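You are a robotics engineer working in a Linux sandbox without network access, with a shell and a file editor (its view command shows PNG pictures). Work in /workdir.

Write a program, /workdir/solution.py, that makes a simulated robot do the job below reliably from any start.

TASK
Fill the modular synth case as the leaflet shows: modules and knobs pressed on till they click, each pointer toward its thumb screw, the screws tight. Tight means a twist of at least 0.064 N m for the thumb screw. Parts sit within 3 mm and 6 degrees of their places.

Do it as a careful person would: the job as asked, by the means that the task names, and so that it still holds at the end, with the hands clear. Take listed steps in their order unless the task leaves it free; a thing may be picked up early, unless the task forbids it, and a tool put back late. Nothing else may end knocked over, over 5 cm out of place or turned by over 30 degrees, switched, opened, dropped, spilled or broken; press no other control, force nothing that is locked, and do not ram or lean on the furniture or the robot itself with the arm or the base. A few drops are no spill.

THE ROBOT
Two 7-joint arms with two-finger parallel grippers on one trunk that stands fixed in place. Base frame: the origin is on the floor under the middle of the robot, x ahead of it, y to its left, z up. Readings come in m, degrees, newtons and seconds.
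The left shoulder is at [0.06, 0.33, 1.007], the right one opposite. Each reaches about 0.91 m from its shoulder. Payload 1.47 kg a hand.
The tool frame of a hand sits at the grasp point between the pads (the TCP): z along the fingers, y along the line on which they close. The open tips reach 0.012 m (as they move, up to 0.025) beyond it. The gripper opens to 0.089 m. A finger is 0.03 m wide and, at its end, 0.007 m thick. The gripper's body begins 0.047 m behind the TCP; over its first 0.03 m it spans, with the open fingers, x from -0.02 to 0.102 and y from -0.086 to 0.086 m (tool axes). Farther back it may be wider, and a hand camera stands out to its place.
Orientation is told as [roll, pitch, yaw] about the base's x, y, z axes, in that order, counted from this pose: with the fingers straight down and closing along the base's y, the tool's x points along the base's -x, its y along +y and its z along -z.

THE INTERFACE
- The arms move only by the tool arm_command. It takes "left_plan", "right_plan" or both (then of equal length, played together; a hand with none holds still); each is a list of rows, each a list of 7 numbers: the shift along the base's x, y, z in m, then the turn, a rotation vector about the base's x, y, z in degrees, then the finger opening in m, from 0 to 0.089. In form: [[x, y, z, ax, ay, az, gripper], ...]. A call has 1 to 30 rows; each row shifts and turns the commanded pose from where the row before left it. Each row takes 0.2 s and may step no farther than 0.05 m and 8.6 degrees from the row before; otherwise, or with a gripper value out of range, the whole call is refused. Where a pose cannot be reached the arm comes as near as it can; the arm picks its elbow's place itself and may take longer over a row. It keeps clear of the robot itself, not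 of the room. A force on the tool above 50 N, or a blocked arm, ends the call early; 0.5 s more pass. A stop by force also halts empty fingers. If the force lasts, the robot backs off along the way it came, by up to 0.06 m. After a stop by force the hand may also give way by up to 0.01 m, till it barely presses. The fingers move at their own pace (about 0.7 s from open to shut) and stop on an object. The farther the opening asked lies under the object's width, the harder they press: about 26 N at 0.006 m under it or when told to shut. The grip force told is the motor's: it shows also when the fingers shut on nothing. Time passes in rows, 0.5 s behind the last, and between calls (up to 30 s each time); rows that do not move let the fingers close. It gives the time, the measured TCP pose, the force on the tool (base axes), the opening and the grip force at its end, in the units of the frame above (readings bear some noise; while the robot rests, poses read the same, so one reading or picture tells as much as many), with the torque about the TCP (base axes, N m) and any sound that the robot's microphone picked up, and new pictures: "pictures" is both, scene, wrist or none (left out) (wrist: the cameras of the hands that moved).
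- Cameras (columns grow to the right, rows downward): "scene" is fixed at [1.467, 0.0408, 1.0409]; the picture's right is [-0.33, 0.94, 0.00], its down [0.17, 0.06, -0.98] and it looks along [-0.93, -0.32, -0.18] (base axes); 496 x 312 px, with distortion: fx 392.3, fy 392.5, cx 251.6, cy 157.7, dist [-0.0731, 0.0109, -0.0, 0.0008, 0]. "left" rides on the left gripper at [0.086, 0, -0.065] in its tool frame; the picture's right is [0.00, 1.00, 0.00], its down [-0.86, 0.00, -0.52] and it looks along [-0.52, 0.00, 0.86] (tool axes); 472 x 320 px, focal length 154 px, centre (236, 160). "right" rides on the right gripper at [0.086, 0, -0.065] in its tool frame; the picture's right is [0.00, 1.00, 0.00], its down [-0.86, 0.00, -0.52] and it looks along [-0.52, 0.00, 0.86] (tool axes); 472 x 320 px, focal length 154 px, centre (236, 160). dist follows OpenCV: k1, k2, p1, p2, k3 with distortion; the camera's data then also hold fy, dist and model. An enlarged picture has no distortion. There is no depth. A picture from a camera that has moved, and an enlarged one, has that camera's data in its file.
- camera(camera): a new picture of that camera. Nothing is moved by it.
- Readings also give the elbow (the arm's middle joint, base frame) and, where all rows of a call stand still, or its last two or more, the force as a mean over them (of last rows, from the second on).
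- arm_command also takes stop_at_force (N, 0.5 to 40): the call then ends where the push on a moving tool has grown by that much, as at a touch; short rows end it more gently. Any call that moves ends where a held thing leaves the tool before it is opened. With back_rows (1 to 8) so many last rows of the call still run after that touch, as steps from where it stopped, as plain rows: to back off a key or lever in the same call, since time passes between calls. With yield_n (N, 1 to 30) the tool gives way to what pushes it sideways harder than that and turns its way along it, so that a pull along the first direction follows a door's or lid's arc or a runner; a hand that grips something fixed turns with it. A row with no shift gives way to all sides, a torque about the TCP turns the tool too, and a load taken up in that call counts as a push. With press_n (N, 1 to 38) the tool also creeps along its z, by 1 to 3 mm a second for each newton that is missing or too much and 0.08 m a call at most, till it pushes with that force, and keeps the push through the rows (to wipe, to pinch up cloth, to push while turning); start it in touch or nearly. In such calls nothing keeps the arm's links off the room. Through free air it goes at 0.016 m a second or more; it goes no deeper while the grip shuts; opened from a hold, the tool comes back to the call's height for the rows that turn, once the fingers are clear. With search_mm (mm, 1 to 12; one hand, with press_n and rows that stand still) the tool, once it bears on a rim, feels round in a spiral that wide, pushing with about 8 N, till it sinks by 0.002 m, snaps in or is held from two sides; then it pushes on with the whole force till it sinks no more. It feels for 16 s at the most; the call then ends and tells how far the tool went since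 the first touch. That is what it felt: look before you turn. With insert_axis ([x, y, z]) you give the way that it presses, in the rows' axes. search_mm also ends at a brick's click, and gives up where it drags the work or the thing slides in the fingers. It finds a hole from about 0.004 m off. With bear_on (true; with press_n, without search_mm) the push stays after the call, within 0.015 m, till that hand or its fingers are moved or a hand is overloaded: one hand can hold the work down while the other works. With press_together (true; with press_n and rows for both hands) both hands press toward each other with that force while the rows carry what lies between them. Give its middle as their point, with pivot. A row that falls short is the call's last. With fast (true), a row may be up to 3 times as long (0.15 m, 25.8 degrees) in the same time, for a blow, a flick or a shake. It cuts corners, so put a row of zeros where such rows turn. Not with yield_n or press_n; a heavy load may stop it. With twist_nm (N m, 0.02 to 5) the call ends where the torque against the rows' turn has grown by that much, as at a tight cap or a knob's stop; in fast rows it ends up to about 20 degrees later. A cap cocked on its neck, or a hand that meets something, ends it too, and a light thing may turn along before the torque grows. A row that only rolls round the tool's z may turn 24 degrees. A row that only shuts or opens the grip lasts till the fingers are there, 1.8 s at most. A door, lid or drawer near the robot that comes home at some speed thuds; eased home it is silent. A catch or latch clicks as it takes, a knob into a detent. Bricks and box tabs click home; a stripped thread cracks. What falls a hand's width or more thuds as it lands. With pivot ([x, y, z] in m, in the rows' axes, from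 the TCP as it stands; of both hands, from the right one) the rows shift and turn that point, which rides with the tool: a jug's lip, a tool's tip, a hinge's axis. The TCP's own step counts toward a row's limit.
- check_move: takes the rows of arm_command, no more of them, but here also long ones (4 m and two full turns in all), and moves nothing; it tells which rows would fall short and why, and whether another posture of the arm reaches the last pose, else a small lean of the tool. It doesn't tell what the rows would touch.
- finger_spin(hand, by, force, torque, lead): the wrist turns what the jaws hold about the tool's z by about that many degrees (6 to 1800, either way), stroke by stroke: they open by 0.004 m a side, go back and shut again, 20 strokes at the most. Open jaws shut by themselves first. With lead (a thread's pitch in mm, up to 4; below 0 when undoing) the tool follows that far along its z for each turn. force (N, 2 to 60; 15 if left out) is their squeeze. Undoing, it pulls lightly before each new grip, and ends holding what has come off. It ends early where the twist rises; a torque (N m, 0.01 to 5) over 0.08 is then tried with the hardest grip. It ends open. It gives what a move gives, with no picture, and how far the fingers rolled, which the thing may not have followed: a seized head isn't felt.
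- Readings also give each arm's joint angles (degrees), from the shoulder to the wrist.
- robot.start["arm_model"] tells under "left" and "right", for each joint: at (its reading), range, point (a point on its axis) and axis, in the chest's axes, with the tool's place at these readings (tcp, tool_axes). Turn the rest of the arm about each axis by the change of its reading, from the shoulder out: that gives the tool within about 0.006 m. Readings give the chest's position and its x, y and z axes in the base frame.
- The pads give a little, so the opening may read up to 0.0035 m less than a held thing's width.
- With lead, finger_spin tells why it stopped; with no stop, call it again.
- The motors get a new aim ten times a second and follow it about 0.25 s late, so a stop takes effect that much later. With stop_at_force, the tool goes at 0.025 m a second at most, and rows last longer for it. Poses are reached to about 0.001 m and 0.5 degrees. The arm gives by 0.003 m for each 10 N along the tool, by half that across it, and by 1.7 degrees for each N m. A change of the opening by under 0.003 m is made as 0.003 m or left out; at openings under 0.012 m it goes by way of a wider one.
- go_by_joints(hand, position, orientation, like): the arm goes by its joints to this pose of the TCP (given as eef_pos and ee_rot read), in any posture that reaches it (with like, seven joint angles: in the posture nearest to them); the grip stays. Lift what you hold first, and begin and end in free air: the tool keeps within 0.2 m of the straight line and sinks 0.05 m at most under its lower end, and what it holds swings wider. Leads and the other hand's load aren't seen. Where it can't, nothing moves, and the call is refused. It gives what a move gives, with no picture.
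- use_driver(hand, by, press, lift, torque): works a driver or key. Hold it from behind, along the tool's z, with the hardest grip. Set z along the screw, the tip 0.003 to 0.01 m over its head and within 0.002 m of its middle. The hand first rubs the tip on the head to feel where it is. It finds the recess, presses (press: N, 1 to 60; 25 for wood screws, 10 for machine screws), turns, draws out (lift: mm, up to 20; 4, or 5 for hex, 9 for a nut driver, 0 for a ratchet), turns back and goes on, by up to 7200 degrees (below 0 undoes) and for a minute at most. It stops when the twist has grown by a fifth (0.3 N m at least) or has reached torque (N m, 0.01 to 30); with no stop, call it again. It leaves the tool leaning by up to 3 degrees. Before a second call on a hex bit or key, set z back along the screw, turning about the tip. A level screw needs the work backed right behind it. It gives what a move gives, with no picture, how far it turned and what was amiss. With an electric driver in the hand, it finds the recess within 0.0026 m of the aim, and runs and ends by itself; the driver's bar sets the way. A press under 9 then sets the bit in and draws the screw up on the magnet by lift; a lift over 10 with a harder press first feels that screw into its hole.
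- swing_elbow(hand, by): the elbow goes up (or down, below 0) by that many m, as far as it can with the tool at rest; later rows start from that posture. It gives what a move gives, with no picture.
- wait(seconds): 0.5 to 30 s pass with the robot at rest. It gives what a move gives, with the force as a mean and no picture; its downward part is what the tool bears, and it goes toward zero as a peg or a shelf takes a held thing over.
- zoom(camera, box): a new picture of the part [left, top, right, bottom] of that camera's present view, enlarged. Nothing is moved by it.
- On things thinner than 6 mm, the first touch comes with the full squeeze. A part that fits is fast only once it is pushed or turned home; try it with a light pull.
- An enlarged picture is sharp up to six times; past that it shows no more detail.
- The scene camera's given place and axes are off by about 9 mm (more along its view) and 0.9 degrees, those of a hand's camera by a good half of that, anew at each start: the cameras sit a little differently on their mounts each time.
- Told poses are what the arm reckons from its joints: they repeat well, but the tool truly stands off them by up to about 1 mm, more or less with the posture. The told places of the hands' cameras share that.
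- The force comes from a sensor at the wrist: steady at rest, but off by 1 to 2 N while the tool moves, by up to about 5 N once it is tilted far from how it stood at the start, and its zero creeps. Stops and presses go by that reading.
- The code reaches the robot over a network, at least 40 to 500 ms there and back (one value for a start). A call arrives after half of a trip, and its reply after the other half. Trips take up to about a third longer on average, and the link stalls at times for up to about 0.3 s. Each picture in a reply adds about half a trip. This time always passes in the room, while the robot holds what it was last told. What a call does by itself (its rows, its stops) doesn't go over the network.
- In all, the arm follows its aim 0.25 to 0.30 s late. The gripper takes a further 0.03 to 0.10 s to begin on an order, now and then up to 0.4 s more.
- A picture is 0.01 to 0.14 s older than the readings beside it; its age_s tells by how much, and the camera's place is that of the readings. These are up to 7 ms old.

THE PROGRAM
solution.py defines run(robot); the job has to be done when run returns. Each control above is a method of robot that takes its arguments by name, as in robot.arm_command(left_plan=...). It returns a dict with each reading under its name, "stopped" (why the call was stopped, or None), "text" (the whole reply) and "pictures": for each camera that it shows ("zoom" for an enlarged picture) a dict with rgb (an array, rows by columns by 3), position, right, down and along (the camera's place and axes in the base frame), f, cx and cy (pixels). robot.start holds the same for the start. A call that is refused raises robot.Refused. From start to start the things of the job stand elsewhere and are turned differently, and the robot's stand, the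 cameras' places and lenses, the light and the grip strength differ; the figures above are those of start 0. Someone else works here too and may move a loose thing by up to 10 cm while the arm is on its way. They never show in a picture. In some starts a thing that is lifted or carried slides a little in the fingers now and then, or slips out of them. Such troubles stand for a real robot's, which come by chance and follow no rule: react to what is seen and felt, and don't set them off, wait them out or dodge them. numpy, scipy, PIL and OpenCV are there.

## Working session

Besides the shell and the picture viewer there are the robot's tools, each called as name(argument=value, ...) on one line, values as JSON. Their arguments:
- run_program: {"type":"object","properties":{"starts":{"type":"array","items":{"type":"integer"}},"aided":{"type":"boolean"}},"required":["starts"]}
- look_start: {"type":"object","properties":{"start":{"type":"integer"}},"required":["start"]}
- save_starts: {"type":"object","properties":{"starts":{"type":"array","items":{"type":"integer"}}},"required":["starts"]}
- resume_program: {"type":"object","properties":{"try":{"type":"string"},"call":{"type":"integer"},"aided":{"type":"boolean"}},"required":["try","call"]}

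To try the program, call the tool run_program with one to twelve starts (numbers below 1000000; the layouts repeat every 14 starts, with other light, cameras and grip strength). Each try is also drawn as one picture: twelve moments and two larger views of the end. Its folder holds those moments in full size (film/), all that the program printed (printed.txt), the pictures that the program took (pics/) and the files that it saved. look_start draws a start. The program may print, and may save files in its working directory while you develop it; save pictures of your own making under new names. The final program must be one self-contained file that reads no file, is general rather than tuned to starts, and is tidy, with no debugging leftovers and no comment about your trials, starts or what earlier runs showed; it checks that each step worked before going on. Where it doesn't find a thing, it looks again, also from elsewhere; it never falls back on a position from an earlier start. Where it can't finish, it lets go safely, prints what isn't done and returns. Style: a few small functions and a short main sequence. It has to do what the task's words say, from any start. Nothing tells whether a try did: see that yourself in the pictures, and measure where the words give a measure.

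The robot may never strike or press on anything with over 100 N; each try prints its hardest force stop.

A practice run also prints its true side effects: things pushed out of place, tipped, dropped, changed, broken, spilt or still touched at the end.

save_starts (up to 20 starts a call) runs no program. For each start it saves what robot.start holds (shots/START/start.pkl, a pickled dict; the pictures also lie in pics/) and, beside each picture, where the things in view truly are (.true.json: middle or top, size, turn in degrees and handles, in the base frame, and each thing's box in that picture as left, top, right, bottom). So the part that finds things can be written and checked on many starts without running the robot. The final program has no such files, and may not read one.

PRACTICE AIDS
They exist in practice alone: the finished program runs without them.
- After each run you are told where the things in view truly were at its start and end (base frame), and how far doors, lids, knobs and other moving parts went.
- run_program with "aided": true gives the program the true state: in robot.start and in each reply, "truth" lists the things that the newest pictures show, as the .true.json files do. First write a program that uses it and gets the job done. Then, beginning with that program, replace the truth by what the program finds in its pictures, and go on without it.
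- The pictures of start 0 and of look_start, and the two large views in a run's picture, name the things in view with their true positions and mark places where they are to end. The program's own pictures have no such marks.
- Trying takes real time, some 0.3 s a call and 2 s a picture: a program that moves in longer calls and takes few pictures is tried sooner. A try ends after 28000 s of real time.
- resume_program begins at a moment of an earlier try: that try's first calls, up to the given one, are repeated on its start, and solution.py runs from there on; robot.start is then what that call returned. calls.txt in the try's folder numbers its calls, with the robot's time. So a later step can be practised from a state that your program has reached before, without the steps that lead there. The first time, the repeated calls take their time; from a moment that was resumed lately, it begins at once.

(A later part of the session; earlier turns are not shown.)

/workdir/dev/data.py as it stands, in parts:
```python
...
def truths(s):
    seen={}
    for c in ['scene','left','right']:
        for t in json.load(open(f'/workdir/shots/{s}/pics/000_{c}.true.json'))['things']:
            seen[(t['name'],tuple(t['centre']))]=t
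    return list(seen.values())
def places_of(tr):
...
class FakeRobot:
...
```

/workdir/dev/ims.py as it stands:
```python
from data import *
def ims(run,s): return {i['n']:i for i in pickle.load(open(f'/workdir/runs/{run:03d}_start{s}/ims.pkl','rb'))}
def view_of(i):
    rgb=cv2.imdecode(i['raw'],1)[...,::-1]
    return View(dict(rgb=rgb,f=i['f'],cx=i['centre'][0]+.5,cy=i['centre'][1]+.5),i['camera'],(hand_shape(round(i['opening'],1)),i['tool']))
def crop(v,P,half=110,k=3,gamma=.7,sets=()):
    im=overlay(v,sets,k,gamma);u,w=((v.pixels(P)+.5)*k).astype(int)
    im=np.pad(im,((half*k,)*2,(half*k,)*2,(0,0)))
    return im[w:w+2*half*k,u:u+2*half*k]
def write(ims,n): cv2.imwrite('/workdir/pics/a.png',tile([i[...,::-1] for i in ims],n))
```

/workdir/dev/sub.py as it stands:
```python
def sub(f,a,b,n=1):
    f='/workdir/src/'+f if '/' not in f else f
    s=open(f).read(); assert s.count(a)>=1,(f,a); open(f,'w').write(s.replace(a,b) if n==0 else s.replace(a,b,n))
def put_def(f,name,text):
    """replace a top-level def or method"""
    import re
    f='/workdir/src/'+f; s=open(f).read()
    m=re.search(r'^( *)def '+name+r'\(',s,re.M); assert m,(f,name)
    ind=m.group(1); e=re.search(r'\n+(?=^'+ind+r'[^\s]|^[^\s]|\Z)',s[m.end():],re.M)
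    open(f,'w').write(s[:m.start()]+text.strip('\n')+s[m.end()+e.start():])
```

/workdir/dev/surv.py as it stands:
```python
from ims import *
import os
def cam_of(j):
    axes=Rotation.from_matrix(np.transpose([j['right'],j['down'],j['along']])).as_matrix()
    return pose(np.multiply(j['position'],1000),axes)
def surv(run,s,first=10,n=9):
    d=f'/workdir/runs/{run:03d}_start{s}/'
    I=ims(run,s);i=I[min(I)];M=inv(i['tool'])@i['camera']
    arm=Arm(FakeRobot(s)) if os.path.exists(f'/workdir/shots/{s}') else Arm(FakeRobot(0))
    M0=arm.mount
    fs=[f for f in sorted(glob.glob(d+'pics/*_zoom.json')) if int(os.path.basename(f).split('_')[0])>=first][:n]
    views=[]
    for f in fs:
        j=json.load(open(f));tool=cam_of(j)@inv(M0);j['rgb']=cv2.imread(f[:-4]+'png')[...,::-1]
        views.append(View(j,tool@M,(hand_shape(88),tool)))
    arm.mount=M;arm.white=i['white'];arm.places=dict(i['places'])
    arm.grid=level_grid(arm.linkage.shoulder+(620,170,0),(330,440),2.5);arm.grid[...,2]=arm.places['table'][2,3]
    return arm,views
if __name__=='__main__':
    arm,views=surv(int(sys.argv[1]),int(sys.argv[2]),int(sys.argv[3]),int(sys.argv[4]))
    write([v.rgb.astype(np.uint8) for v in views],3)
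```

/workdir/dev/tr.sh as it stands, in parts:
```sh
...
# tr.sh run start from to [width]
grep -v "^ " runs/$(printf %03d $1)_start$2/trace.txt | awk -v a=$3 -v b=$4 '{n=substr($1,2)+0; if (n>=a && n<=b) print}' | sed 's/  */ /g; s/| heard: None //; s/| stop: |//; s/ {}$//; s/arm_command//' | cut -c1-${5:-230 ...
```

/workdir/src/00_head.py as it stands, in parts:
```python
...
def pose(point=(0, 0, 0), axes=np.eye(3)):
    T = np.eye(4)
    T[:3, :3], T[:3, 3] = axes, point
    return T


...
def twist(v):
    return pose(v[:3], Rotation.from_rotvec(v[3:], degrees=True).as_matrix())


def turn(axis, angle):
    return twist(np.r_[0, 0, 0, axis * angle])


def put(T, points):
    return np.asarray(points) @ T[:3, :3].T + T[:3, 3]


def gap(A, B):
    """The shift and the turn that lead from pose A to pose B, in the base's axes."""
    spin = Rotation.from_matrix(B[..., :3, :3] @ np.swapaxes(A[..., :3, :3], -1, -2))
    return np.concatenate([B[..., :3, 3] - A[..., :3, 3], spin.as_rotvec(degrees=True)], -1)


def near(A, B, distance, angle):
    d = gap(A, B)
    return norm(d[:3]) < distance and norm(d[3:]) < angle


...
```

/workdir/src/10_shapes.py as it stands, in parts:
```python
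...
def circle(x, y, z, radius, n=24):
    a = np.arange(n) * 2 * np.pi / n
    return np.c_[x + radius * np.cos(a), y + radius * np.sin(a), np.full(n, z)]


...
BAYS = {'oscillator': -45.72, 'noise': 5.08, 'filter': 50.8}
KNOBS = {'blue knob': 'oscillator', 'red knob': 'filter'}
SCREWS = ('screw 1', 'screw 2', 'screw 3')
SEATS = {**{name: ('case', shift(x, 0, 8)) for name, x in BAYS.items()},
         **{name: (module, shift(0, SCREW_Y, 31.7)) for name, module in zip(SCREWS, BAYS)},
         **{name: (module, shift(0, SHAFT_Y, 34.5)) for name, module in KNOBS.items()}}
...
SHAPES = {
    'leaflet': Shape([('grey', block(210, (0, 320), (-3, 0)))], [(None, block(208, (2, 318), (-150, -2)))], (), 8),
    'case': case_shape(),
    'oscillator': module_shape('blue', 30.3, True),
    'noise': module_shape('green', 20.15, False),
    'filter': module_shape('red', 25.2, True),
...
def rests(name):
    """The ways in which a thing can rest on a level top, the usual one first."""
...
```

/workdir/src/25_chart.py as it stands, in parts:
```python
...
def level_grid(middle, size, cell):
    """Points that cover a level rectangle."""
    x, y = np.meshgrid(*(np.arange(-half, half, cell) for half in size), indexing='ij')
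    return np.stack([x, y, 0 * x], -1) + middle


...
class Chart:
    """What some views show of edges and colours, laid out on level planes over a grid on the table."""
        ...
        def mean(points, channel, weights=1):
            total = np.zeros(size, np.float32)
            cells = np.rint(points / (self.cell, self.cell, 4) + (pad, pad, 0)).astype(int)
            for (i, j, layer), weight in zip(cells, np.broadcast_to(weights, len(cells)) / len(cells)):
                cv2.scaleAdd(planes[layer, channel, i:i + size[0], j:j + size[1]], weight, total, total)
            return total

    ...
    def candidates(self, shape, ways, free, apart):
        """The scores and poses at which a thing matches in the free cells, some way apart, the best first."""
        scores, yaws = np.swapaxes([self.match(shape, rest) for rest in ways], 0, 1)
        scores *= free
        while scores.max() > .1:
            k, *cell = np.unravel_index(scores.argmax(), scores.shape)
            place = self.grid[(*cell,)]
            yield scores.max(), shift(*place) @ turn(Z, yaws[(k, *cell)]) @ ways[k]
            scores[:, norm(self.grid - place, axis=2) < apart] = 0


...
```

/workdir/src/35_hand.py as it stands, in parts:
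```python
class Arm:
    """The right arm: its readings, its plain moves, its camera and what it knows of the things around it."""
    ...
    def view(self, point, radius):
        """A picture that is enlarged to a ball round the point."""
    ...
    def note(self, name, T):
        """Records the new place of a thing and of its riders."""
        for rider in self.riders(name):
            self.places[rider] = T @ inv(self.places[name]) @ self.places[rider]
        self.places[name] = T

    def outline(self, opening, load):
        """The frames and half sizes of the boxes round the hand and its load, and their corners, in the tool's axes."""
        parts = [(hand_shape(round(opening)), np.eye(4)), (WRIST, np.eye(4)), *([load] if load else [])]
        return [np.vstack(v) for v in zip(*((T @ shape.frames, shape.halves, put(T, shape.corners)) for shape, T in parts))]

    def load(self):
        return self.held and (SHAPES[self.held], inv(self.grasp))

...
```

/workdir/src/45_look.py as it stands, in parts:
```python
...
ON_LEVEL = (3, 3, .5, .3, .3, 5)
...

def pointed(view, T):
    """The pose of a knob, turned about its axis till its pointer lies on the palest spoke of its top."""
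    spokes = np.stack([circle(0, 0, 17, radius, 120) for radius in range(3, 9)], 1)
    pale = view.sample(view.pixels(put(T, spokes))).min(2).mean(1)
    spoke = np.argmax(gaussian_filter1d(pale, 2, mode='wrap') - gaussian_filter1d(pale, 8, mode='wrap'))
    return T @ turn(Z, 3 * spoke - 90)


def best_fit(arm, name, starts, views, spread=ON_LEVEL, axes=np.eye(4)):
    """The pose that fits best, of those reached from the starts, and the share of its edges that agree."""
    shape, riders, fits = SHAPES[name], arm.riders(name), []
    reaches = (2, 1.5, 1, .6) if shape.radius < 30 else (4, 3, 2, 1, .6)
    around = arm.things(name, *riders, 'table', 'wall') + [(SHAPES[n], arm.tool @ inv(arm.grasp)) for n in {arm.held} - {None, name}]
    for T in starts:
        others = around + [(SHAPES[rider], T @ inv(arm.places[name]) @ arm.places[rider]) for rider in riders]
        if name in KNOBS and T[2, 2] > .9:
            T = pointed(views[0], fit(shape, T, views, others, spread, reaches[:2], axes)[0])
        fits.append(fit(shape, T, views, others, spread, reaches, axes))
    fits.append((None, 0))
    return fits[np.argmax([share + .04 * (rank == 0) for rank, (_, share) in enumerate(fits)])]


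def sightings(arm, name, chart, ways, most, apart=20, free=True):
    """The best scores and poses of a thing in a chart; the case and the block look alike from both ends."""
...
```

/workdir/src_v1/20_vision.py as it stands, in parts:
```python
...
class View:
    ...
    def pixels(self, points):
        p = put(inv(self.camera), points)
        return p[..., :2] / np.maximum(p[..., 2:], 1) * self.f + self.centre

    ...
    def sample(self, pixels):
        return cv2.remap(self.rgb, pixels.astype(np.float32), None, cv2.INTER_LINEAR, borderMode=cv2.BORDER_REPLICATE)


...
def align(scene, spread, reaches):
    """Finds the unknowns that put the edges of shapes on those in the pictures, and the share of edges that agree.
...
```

```bash
cd /workdir && cp -r src src_v2 && cat > /tmp/ed.py <<'E'
import sys; sys.path.insert(0,'dev')
from sub import *
put_def('20_vision.py','fit','''
def fit(parts, T, views, others, spread, reaches, axes=np.eye(4)):
    """Refines the pose of a thing made of parts (shape, pose on it); spread is told along and about the axes given."""
    frame = pose(put(T, parts[0][0].middle), axes[:3, :3])
    local = inv(frame) @ T

    def scene(x):
        things = [(shape, frame @ twist(x) @ local @ seat) for shape, seat in parts]
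        return [(view, *thing, [view.hand, *things, *others]) for view in views for thing in things]

    x, share = align(scene, spread, reaches)
    return frame @ twist(x) @ local, share
''')
put_def('45_look.py','pointed','''
def pointed(view, T):
    """The pose of a knob, turned about its axis till its pointer lies on the spoke of its top that stands out most."""
    spokes = np.stack([circle(0, 0, 17, radius, 120) for radius in range(3, 9)], 1)
    colours = view.sample(view.pixels(put(T, spokes))).mean(1)
    narrow, wide = (gaussian_filter1d(colours, width, axis=0, mode='wrap') for width in (2, 8))
    return T @ turn(Z, 3 * norm(narrow - wide, axis=1).argmax() - 90)
''')
put_def('45_look.py','best_fit','''
def best_fit(arm, name, starts, views, spread=ON_LEVEL, axes=np.eye(4)):
    """The pose that fits best, of those reached from the starts, and the share of its edges that agree."""
    riders, fits = arm.riders(name), []
    parts = [(SHAPES[name], np.eye(4)), *((SHAPES[rider], SEATS[rider][1]) for rider in riders if rider in BAYS)]
    reaches = (2, 1.5, 1, .6) if SHAPES[name].radius < 30 else (4, 3, 2, 1, .6)
    around = arm.things(name, *riders, 'table', 'wall') + [(SHAPES[n], arm.tool @ inv(arm.grasp)) for n in {arm.held} - {None, name}]
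    for T in starts:
        others = around + [(SHAPES[n], T @ inv(arm.places[name]) @ arm.places[n]) for n in riders if n not in BAYS]
        fits.append(fit(parts, T, views, others, spread, reaches, axes))
        if name in KNOBS and T[2, 2] > .9:
            fits.append(fit(parts, pointed(views[0], fits[-1][0]), views, others, spread, reaches, axes))
    fits.append((None, 0))
    return fits[np.argmax([share + .03 * (rank == 0) for rank, (_, share) in enumerate(fits)])]
''')
E
python /tmp/ed.py; cd dev; cat > t2.py <<'E'
from surv import *
# assembly fit versus single fits, in the views of the case
def state(i,s):
    arm=Arm(FakeRobot(0));arm.places=dict(i['places']);arm.tool=i['tool'];arm.held=i['held'];arm.grasp=i['grasp'];arm.white=i['white'];arm.opening=i['opening']
    arm.grid=level_grid(arm.linkage.shoulder+(620,170,0),(330,440),2.5);arm.grid[...,2]=arm.places['table'][2,3]
    for n,(b,S) in SEATS.items():
        if n in arm.places and n!=arm.held and near(arm.places[n],arm.places[b]@S,6,8 if n not in SCREWS else 400): arm.bases[n]=b
    return arm
if __name__=='__main__':
  for run,s in [(19,4),(19,9),(19,10),(19,12),(19,13),(17,2),(17,7)]:
    I=ims(run,s)
    for i in I.values():
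        arm=state(i,s)
        if i['name']=='case' and not i['held'] and len([b for b in BAYS if b in arm.bases])==3:
            v=view_of(i);T,share=best_fit(arm,'case',[i['T']],[v]);arm.note('case',T)
            out=[]
            for m in BAYS:
                arm.places[m]=T@SEATS[m][1]
                M,sh=best_fit(arm,m,[T@SEATS[m][1]],[v],(1,1,.01,.01,.01,1))
                out.append((gap(SEATS[m][1],inv(T)@M)[[0,1,5]].round(1).tolist(),round(sh,2)))
            print(run,s,i['n'],round(share,2),gap(i['T'],T).round(1),out)
E
python t2.py
```

```text
19 4 54 0.97 [-0.1 -0.2 -0.1  0.3  0.  -0.1] [([-0.1, 0.0, -0.2], np.float32(0.92)), ([0.2, -0.2, -0.2], np.float32(0.96)), ([-0.1, 0.1, -0.2], np.float32(0.98))]
19 4 56 0.95 [-0.1 -0.1  0.   0.2  0.1 -0. ] [([-0.2, 0.0, -0.1], np.float32(0.93)), ([0.3, -0.5, 0.0], np.float32(0.91)), ([0.0, 0.0, -0.1], np.float32(0.98))]
19 9 67 0.96 [-0.1  0.1  0.   0.  -0.4 -0.1] [([-0.3, -0.0, 0.1], np.float32(0.93)), ([0.1, -0.2, -0.2], np.float32(0.96)), ([-0.0, -0.0, 0.2], np.float32(0.96))]
19 9 69 0.87 [-0.   0.1  0.1  0.1 -0.  -0. ] [([-0.6, 0.0, 0.3], np.float32(0.99)), ([1.1, -0.5, -0.1], np.float32(0.99)), ([0.4, -0.1, -0.1], np.float32(0.98))]
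19 10 51 0.87 [-0.5 -0.5 -0.   0.5  0.1 -0. ] [([-0.4, -0.0, -0.1], np.float32(0.85)), ([0.2, -0.1, 0.0], np.float32(0.89)), ([0.3, 0.0, -0.0], np.float32(0.84))]
19 10 53 0.84 [-0.6 -0.  -0.  -0.2 -0.1  0. ] [([-0.0, 0.0, -0.2], np.float32(0.97)), ([-0.7, -0.0, -0.0], np.float32(0.86)), ([-0.1, 0.0, 0.3], np.float32(0.92))]
19 12 44 0.91 [ 0.2 -0.1  0.   0.3 -0.   0. ] [([-0.6, -0.1, 0.6], np.float32(0.99)), ([0.9, -0.1, 0.1], np.float32(0.98)), ([0.1, -0.0, 0.1], np.float32(0.92))]
19 12 46 0.9 [-0.3  0.1 -0.1  0.1 -0.6  0. ] [([0.2, 0.0, -0.1], np.float32(0.89)), ([-0.2, -0.2, -0.1], np.float32(0.88)), ([2.0, -0.1, -0.1], np.float32(0.97))]Traceback (most recent call last):
  File "/workdir/dev/t2.py", line 15, in <module>
    v=view_of(i);T,share=best_fit(arm,'case',[i['T']],[v]);arm.note('case',T)
                         ~~~~~~~~^^^^^^^^^^^^^^^^^^^^^^^^^
  File "/workdir/src/45_look.py", line 74, in best_fit
    fits.append(fit(parts, T, views, others, spread, reaches, axes))
                ~~~^^^^^^^^^^^^^^^^^^^^^^^^^^^^^^^^^^^^^^^^^^^^^^^^
  File "/workdir/src/20_vision.py", line 96, in fit
    frame = pose(put(T, parts[0][0].middle), axes[:3, :3])
                 ~~~^^^^^^^^^^^^^^^^^^^^^^^
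  File "/workdir/src/00_head.py", line 42, in put
    return np.asarray(points) @ T[:3, :3].T + T[:3, 3]
                                ~^^^^^^^^
TypeError: 'NoneType' object is not subscriptable
```

```bash
cd /workdir/dev && sed -i 's/^ON_LEVEL = .*/ON_LEVEL = (3, 3, .5, .01, .01, 5)/' ../src/45_look.py && sed -i 's/while scores.max() > .1:/while scores.max() > .05:/' ../src/25_chart.py && cat >> surv.py <<'E'
def survey_calls(run,s):
    """call numbers of the first survey's zooms"""
    z=[int(l.split()[0]) for l in open(f'/workdir/runs/{run:03d}_start{s}/calls.txt') if 'zoom' in l]
    return z[3:12]
def first_survey(run,s):
    arm,views=surv(run,s,0,12)
    return arm,views[3:]
E
cat > t3.py <<'E'
from surv import *
runs=[(19,4),(19,5),(19,9),(19,10),(19,12),(19,13),(17,2),(17,7),(16,8),(16,11),(14,1)]
for run,s in runs:
    arm,views=first_survey(run,s);P=places_of(truths(s));z=arm.places['table'][2,3]
    arm.places={k:v for k,v in arm.places.items() if k in('table','leaflet','case')};arm.places['case']=P['case']
    chart=Chart(views,arm.grid,arm.white);out=[]
    for name in (*BAYS,'block',*KNOBS,'screw 1'):
        true=[put(P[n],SHAPES[n].middle) for n in (SCREWS if name in SCREWS else [name]) if n in P]
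        good,bad=[],[]
        for sc,T in sightings(arm,name,chart,rests(name),10,max(20,SHAPES[name].radius/2)):
            F,share=best_fit(arm,name,[T],views)
            d=min([norm((put(T,SHAPES[name].middle)-t)[:2]) for t in true]+[999])
            if d<12: good.append((sc,share))
            elif d>45 or name not in BAYS: bad.append((sc,share))
        g=np.array(good or [(0,0)]);b=np.array(bad or [(0,0)])
        out.append(f"{name[:5]} {len(good)} {g[:,0].min():.2f}/{g[:,1].min():.2f}:{b[:,0].max():.2f}/{b[:,1].max():.2f} x{(g[:,0]*g[:,1]**2).min()/max(1e-3,(b[:,0]*b[:,1]**2).max()):.1f}")
        if name not in SCREWS and name in P: arm.places[name]=P[name]
    print(s,' | '.join(out),flush=True)
E
python t3.py
```

```text
4 oscil 1 0.47/0.85:0.14/0.53 x9.6 | noise 1 0.23/0.81:0.20/0.46 x3.6 | filte 1 0.70/0.94:0.15/0.49 x19.0 | block 2 0.75/0.97:0.00/0.00 x701.5 | blue  1 0.38/0.93:0.00/0.00 x332.8 | red k 1 0.45/0.90:0.17/0.53 x8.0 | screw 3 0.23/0.49:0.14/0.67 x1.9
5 oscil 1 0.51/0.90:0.11/0.57 x11.6 | noise 1 0.14/0.82:0.18/0.49 x3.0 | filte 1 0.68/0.87:0.13/0.52 x18.4 | block 2 0.69/0.90:0.00/0.00 x559.7 | blue  1 0.39/0.94:0.00/0.00 x348.7 | red k 1 0.43/0.83:0.19/0.62 x8.9 | screw 3 0.24/0.44:0.13/0.63 x0.9
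9 oscil 1 0.72/0.95:0.15/0.58 x15.0 | noise 1 0.58/0.91:0.22/0.44 x12.7 | filte 1 0.72/0.91:0.16/0.39 x30.8 | block 2 0.79/0.91:0.00/0.00 x657.2 | blue  1 0.40/0.81:0.00/0.00 x268.7 | red k 1 0.34/0.90:0.15/0.44 x10.9 | screw 3 0.23/0.55:0.13/0.71 x1.4
10 oscil 1 0.43/0.93:0.11/0.49 x15.0 | noise 1 0.21/0.85:0.16/0.61 x3.7 | filte 1 0.58/0.88:0.14/0.47 x26.0 | block 2 0.68/0.86:0.00/0.00 x504.9 | blue  1 0.33/0.78:0.00/0.00 x199.9 | red k 1 0.37/0.72:0.16/0.46 x9.0 | screw 3 0.23/0.40:0.12/0.82 x0.8
12 oscil 1 0.55/0.94:0.15/0.63 x10.9 | noise 1 0.44/0.90:0.20/0.52 x8.7 | filte 1 0.69/0.94:0.15/0.51 x16.9 | block 2 0.74/0.97:0.00/0.00 x698.9 | blue  1 0.35/0.97:0.00/0.00 x332.8 | red k 1 0.46/0.82:0.39/0.65 x1.9 | screw 3 0.33/0.53:0.13/0.66 x1.8
13 oscil 1 0.42/0.93:0.15/0.50 x12.9 | noise 1 0.38/0.81:0.16/0.42 x9.9 | filte 1 0.64/0.96:0.14/0.43 x28.9 | block 2 0.71/0.95:0.00/0.00 x646.4 | blue  1 0.29/0.78:0.00/0.00 x172.7 | red k 1 0.43/0.88:0.36/0.42 x14.7 | screw 3 0.26/0.48:0.13/0.64 x1.4
2 oscil 1 0.52/0.96:0.14/0.53 x12.5 | noise 1 0.35/0.89:0.21/0.46 x7.5 | filte 1 0.70/0.91:0.16/0.41 x21.7 | block 2 0.74/0.93:0.00/0.00 x644.0 | blue  1 0.30/0.92:0.00/0.00 x251.6 | red k 1 0.43/0.94:0.36/0.53 x5.7 | screw 3 0.21/0.59:0.18/0.62 x2.0
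7 oscil 1 0.42/0.95:0.15/0.64 x8.2 | noise 1 0.51/0.82:0.22/0.46 x7.4 | filte 1 0.59/0.91:0.15/0.42 x20.8 | block 2 0.74/0.99:0.00/0.00 x713.9 | blue  1 0.44/0.69:0.00/0.00 x206.3 | red k 1 0.42/0.89:0.28/0.48 x7.7 | screw 3 0.18/0.54:0.13/0.59 x1.4
8 oscil 1 0.41/0.86:0.15/0.57 x6.2 | noise 1 0.33/0.61:0.22/0.46 x3.4 | filte 1 0.61/0.89:0.16/0.47 x13.6 | block 2 0.74/0.95:0.00/0.00 x673.3 | blue  1 0.21/0.78:0.00/0.00 x129.1 | red k 1 0.42/0.91:0.16/0.47 x10.5 | screw 3 0.26/0.46:0.12/0.71 x1.0
11 oscil 1 0.52/0.84:0.11/0.61 x8.7 | noise 1 0.49/0.80:0.16/0.58 x7.9 | filte 1 0.66/0.90:0.13/0.51 x20.4 | block 2 0.70/0.88:0.00/0.00 x537.9 | blue  1 0.42/0.80:0.00/0.00 x266.6 | red k 1 0.43/0.75:0.15/0.44 x8.4 | screw 3 0.33/0.39:0.13/0.73 x0.8
1 oscil 1 0.56/0.94:0.15/0.61 x12.4 | noise 1 0.35/0.88:0.16/0.61 x4.7 | filte 1 0.65/0.91:0.15/0.42 x32.7 | block 2 0.74/0.95:0.00/0.00 x670.8 | blue  1 0.27/0.84:0.00/0.00 x189.2 | red k 1 0.43/0.97:0.22/0.48 x14.2 | screw 3 0.26/0.53:0.13/1.00 x1.2
```

```bash
cd /workdir/dev && cat > t4.py <<'E'
from surv import *
L=[]
for d in sorted(glob.glob('/workdir/runs/01[5679]_*/ims.pkl')):
    for i in pickle.load(open(d,'rb')):
        if i['name'] in SCREWS and not i['held'] and i['T'] is not None and abs(i['T'][2,2])<.3: L.append((i['share'],d[14:25],i))
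L.sort(key=lambda l:l[0])
print(np.array([l[0] for l in L]))
S=[l for l in L if l[0]>.44][:30]
out=[]
for sh,d,i in S:
    v=view_of(i);im=crop(v,put(i['T'],(0,0,3)),80,2,.8,[put(i['T'],outline(SHAPES['screw 1'],i['T'],v.camera[:3,3])[:,0])]).copy()
    cv2.putText(im,f"{d} {i['n']} {sh:.2f}",(4,16),0,.5,(255,255,0),2);out.append(im)
write(out,6)
E
python t4.py
```

```text
[0.39 0.39 0.39 0.4  0.4  0.41 0.43 0.43 0.44 0.44 0.45 0.45 0.45 0.46 0.46 0.48 0.48 0.49 0.5  0.51 0.51 0.55 0.57 0.62 0.65 0.66 0.7  0.72 0.74 0.8  0.82 0.82 0.83 0.85 0.87 0.87 0.88 0.88 0.88
 0.89 0.89 0.89 0.89 0.9  0.9  0.9  0.9  0.9  0.91 0.91 0.91 0.92 0.92 0.92 0.92 0.92 0.92 0.92 0.92 0.92 0.92 0.92 0.92 0.93 0.93 0.93 0.93 0.93 0.93 0.94 0.94 0.94 0.94 0.94 0.94 0.94 0.94 0.94
 0.94 0.95 0.95 0.95 0.95 0.95 0.95 0.95 0.95 0.95 0.95 0.95 0.95 0.96 0.96 0.96 0.96 0.96 0.96 0.96 0.96 0.97 0.97 0.97 0.97 0.97 0.98 0.98 0.98 0.99 0.99 0.99]
```

View /workdir/pics/a.png

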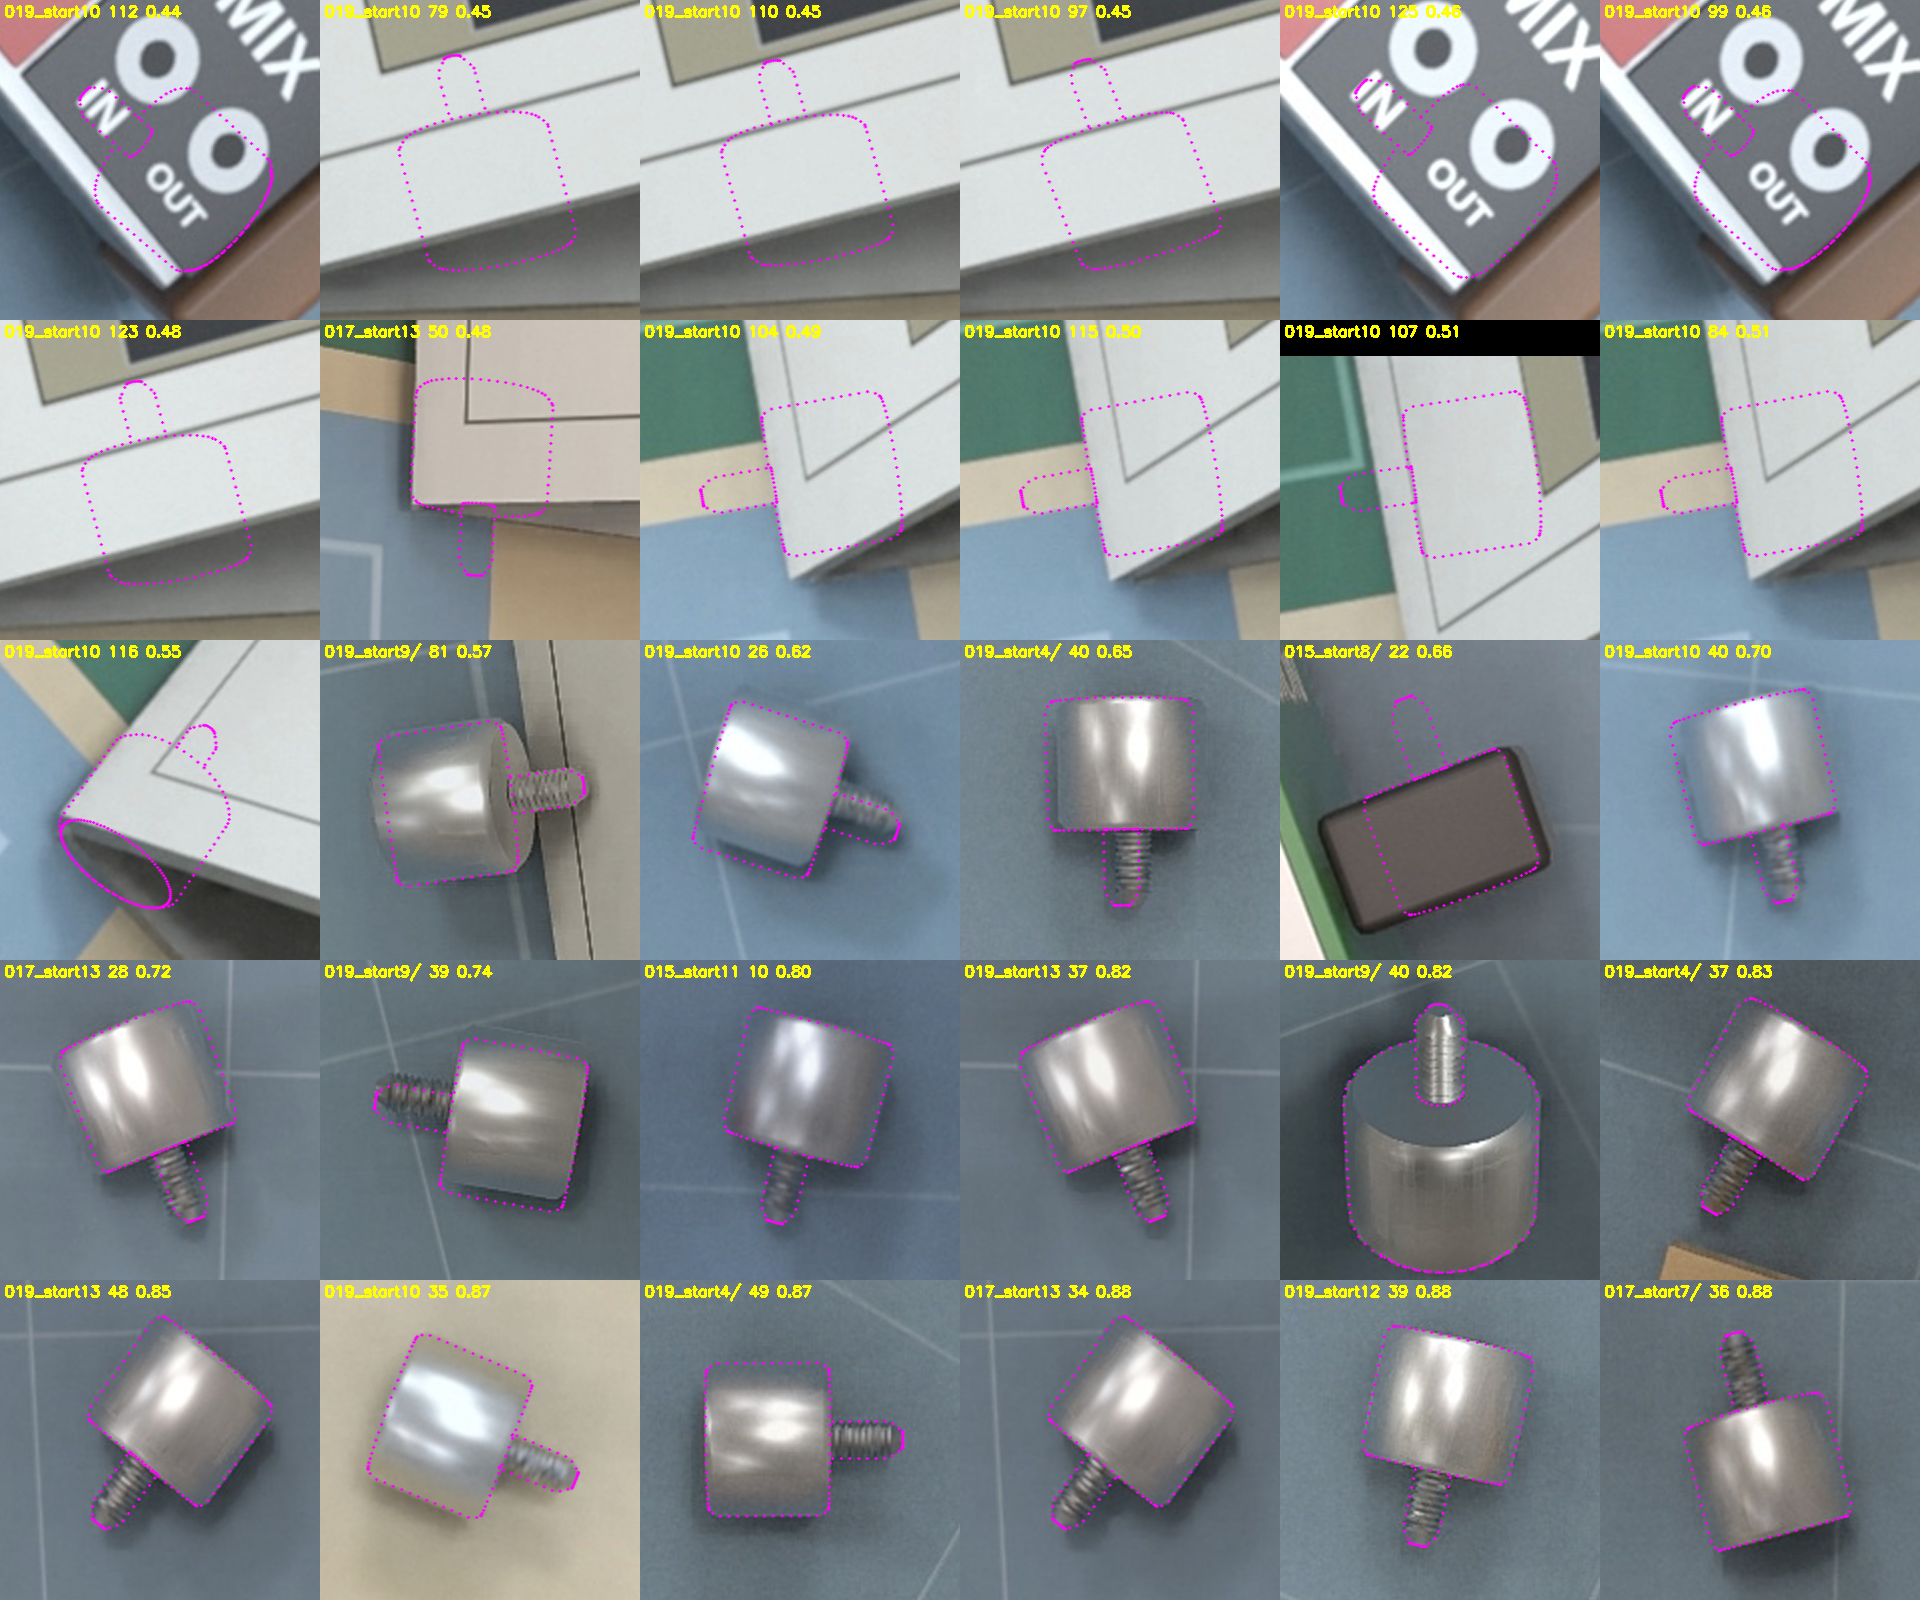

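```bash
cd /workdir && for f in runs/01[5-8]*/trace.txt; do awk '/fasten/{on=1} /snap_on|stand /{on=0} on' $f | grep "plan screw\|stop_at_force': 3\|press_n\|finger_spin" | sed "s/ F \[.* p / p /; s/q \[.*\] {/{/; s/  */ /g; s/{'hand.*torque': 0.1}//; s/| heard: None//; s/'search_mm': 3, 'insert_axis': \[0, 0, -1\]//; s/stopped in row//" | cut -c1-170; done | head -48
```

```text
[225 t453] plan screw 1 w16 c0.67 t0@-10 > t0@-145 oscillator [ 750.7 -207.9 795.3] True 0.3s
[245 t486] * arm_command {'stop_at_force': 3} | stop:  6 : touch  p [0.7488, -0.2081, 0.8015] w 0.0161 {}
[246 t491] * arm_command {'press_n': 8, } | stop:  2 : it sank and bears again, or is held from two sides  p [0.7472, -0.2087, 0.801] w 0.0161 {'the right tool went since
[247 t552] * finger_spin  | stop:  p [0.7494, -0.2075, 0.799] w 0.0247 {'fingers rolled': 1070.0, 'strokes': 7}
[248 t620] * finger_spin  | stop:  p [0.7494, -0.2079, 0.7961] w 0.0247 {'fingers rolled': 1070.0, 'strokes': 7}
[249 t640] * finger_spin  | stop: the twist at the wrist rose to the torque asked for  p [0.7499, -0.2077, 0.796] w 0.0247 {'fingers rolled': 1.0, 'strokes': 2}
[259 t654] plan screw 2 w16 c0.67 t0@-38 > t1@12 noise [ 697.8 -200.2 796.2] True 0.2s
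[276 t681] * arm_command {'stop_at_force': 3} | stop:  6 : touch  p [0.6988, -0.2003, 0.801] w 0.0161 {}
[277 t687] * arm_command {'press_n': 8, } | stop:  2 : it sank and bears again, or is held from two sides  p [0.6981, -0.2005, 0.8008] w 0.0161 {'the right tool went sinc
[278 t748] * finger_spin  | stop:  p [0.6986, -0.2004, 0.7988] w 0.0247 {'fingers rolled': 1070.0, 'strokes': 7}
[279 t816] * finger_spin  | stop:  p [0.6985, -0.2001, 0.7962] w 0.0247 {'fingers rolled': 1080.0, 'strokes': 7}
[280 t836] * finger_spin  | stop: the twist at the wrist rose to the torque asked for  p [0.6985, -0.2, 0.7963] w 0.0247 {'fingers rolled': 2.0, 'strokes': 2}
[290 t849] plan screw 3 w16 c0.67 t0@11 > t0@-87 filter [ 653.3 -192.5 795.9] True 0.2s
[306 t875] * arm_command {'stop_at_force': 3} | stop:  6 : touch  p [0.6528, -0.1927, 0.8015] w 0.0161 {}
[307 t893] * arm_command {'press_n': 8, } | stop:  p [0.6497, -0.1941, 0.8009] w 0.0161 {'the right tool went since the first touch': [-0.0031, -0.0012, -0.0008]}
[308 t953] * finger_spin  | stop:  p [0.6509, -0.1941, 0.798] w 0.0247 {'fingers rolled': 1070.0, 'strokes': 7}
[309 t1022] * finger_spin  | stop:  p [0.6511, -0.1944, 0.7953] w 0.0247 {'fingers rolled': 1080.0, 'strokes': 7}
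[310 t1041] * finger_spin  | stop: the twist at the wrist rose to the torque asked for  p [0.6513, -0.1944, 0.7958] w 0.0247 {'fingers rolled': 1.0, 'strokes': 2}
[265 t462] plan screw 1 w16 c0.67 t0@-16 > t1@15 oscillator [ 748.6 -184.1 796.6] True 0.2s
[283 t488] * arm_command {'stop_at_force': 3} | stop:  6 : touch  p [0.7475, -0.1847, 0.8018] w 0.016 {}
[284 t493] * arm_command {'press_n': 8, } | stop:  2 : it sank and bears again, or is held from two sides  p [0.747, -0.1848, 0.8017] w 0.016 {'the right tool went since 
[285 t553] * finger_spin  | stop:  p [0.7479, -0.1846, 0.8003] w 0.0248 {'fingers rolled': 1080.0, 'strokes': 7}
[286 t621] * finger_spin  | stop:  p [0.748, -0.1845, 0.7973] w 0.0248 {'fingers rolled': 1070.0, 'strokes': 7}
[287 t641] * finger_spin  | stop: the twist at the wrist rose to the torque asked for  p [0.7481, -0.1844, 0.7968] w 0.0248 {'fingers rolled': 1.0, 'strokes': 2}
[297 t653] plan screw 2 w16 c0.67 t0@56 > t1@-146 noise [ 748.3 -235. 797. ] True 0.2s
[315 t678] * arm_command {'stop_at_force': 3} | stop:  6 : touch  p [0.7472, -0.235, 0.8014] w 0.016 {}
[316 t684] * arm_command {'press_n': 8, } | stop:  2 : it sank and bears again, or is held from two sides  p [0.7467, -0.2351, 0.8012] w 0.016 {'the right tool went since
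[317 t745] * finger_spin  | stop:  p [0.747, -0.2351, 0.7979] w 0.0248 {'fingers rolled': 1070.0, 'strokes': 7}
[318 t813] * finger_spin  | stop:  p [0.7476, -0.2344, 0.7957] w 0.0248 {'fingers rolled': 1080.0, 'strokes': 7}
[319 t833] * finger_spin  | stop: the twist at the wrist rose to the torque asked for  p [0.7476, -0.2351, 0.7958] w 0.0248 {'fingers rolled': 1.0, 'strokes': 2}
[329 t845] plan screw 3 w16 c0.67 t0@-140 > t1@-7 filter [ 745.2 -280.9 796.4] True 0.2s
[344 t868] * arm_command {'stop_at_force': 3} | stop:  6 : touch  p [0.7447, -0.2809, 0.8014] w 0.016 {}
[345 t874] * arm_command {'press_n': 8, } | stop:  2 : it sank and bears again, or is held from two sides  p [0.7429, -0.2814, 0.8012] w 0.016 {'the right tool went since
[346 t934] * finger_spin  | stop:  p [0.7438, -0.2814, 0.799] w 0.0248 {'fingers rolled': 1080.0, 'strokes': 7}
[347 t1010] * finger_spin  | stop: the twist at the wrist rose to the torque asked for  p [0.7439, -0.2816, 0.7971] w 0.0248 {'fingers rolled': 1029.0, 'strokes': 8}
```

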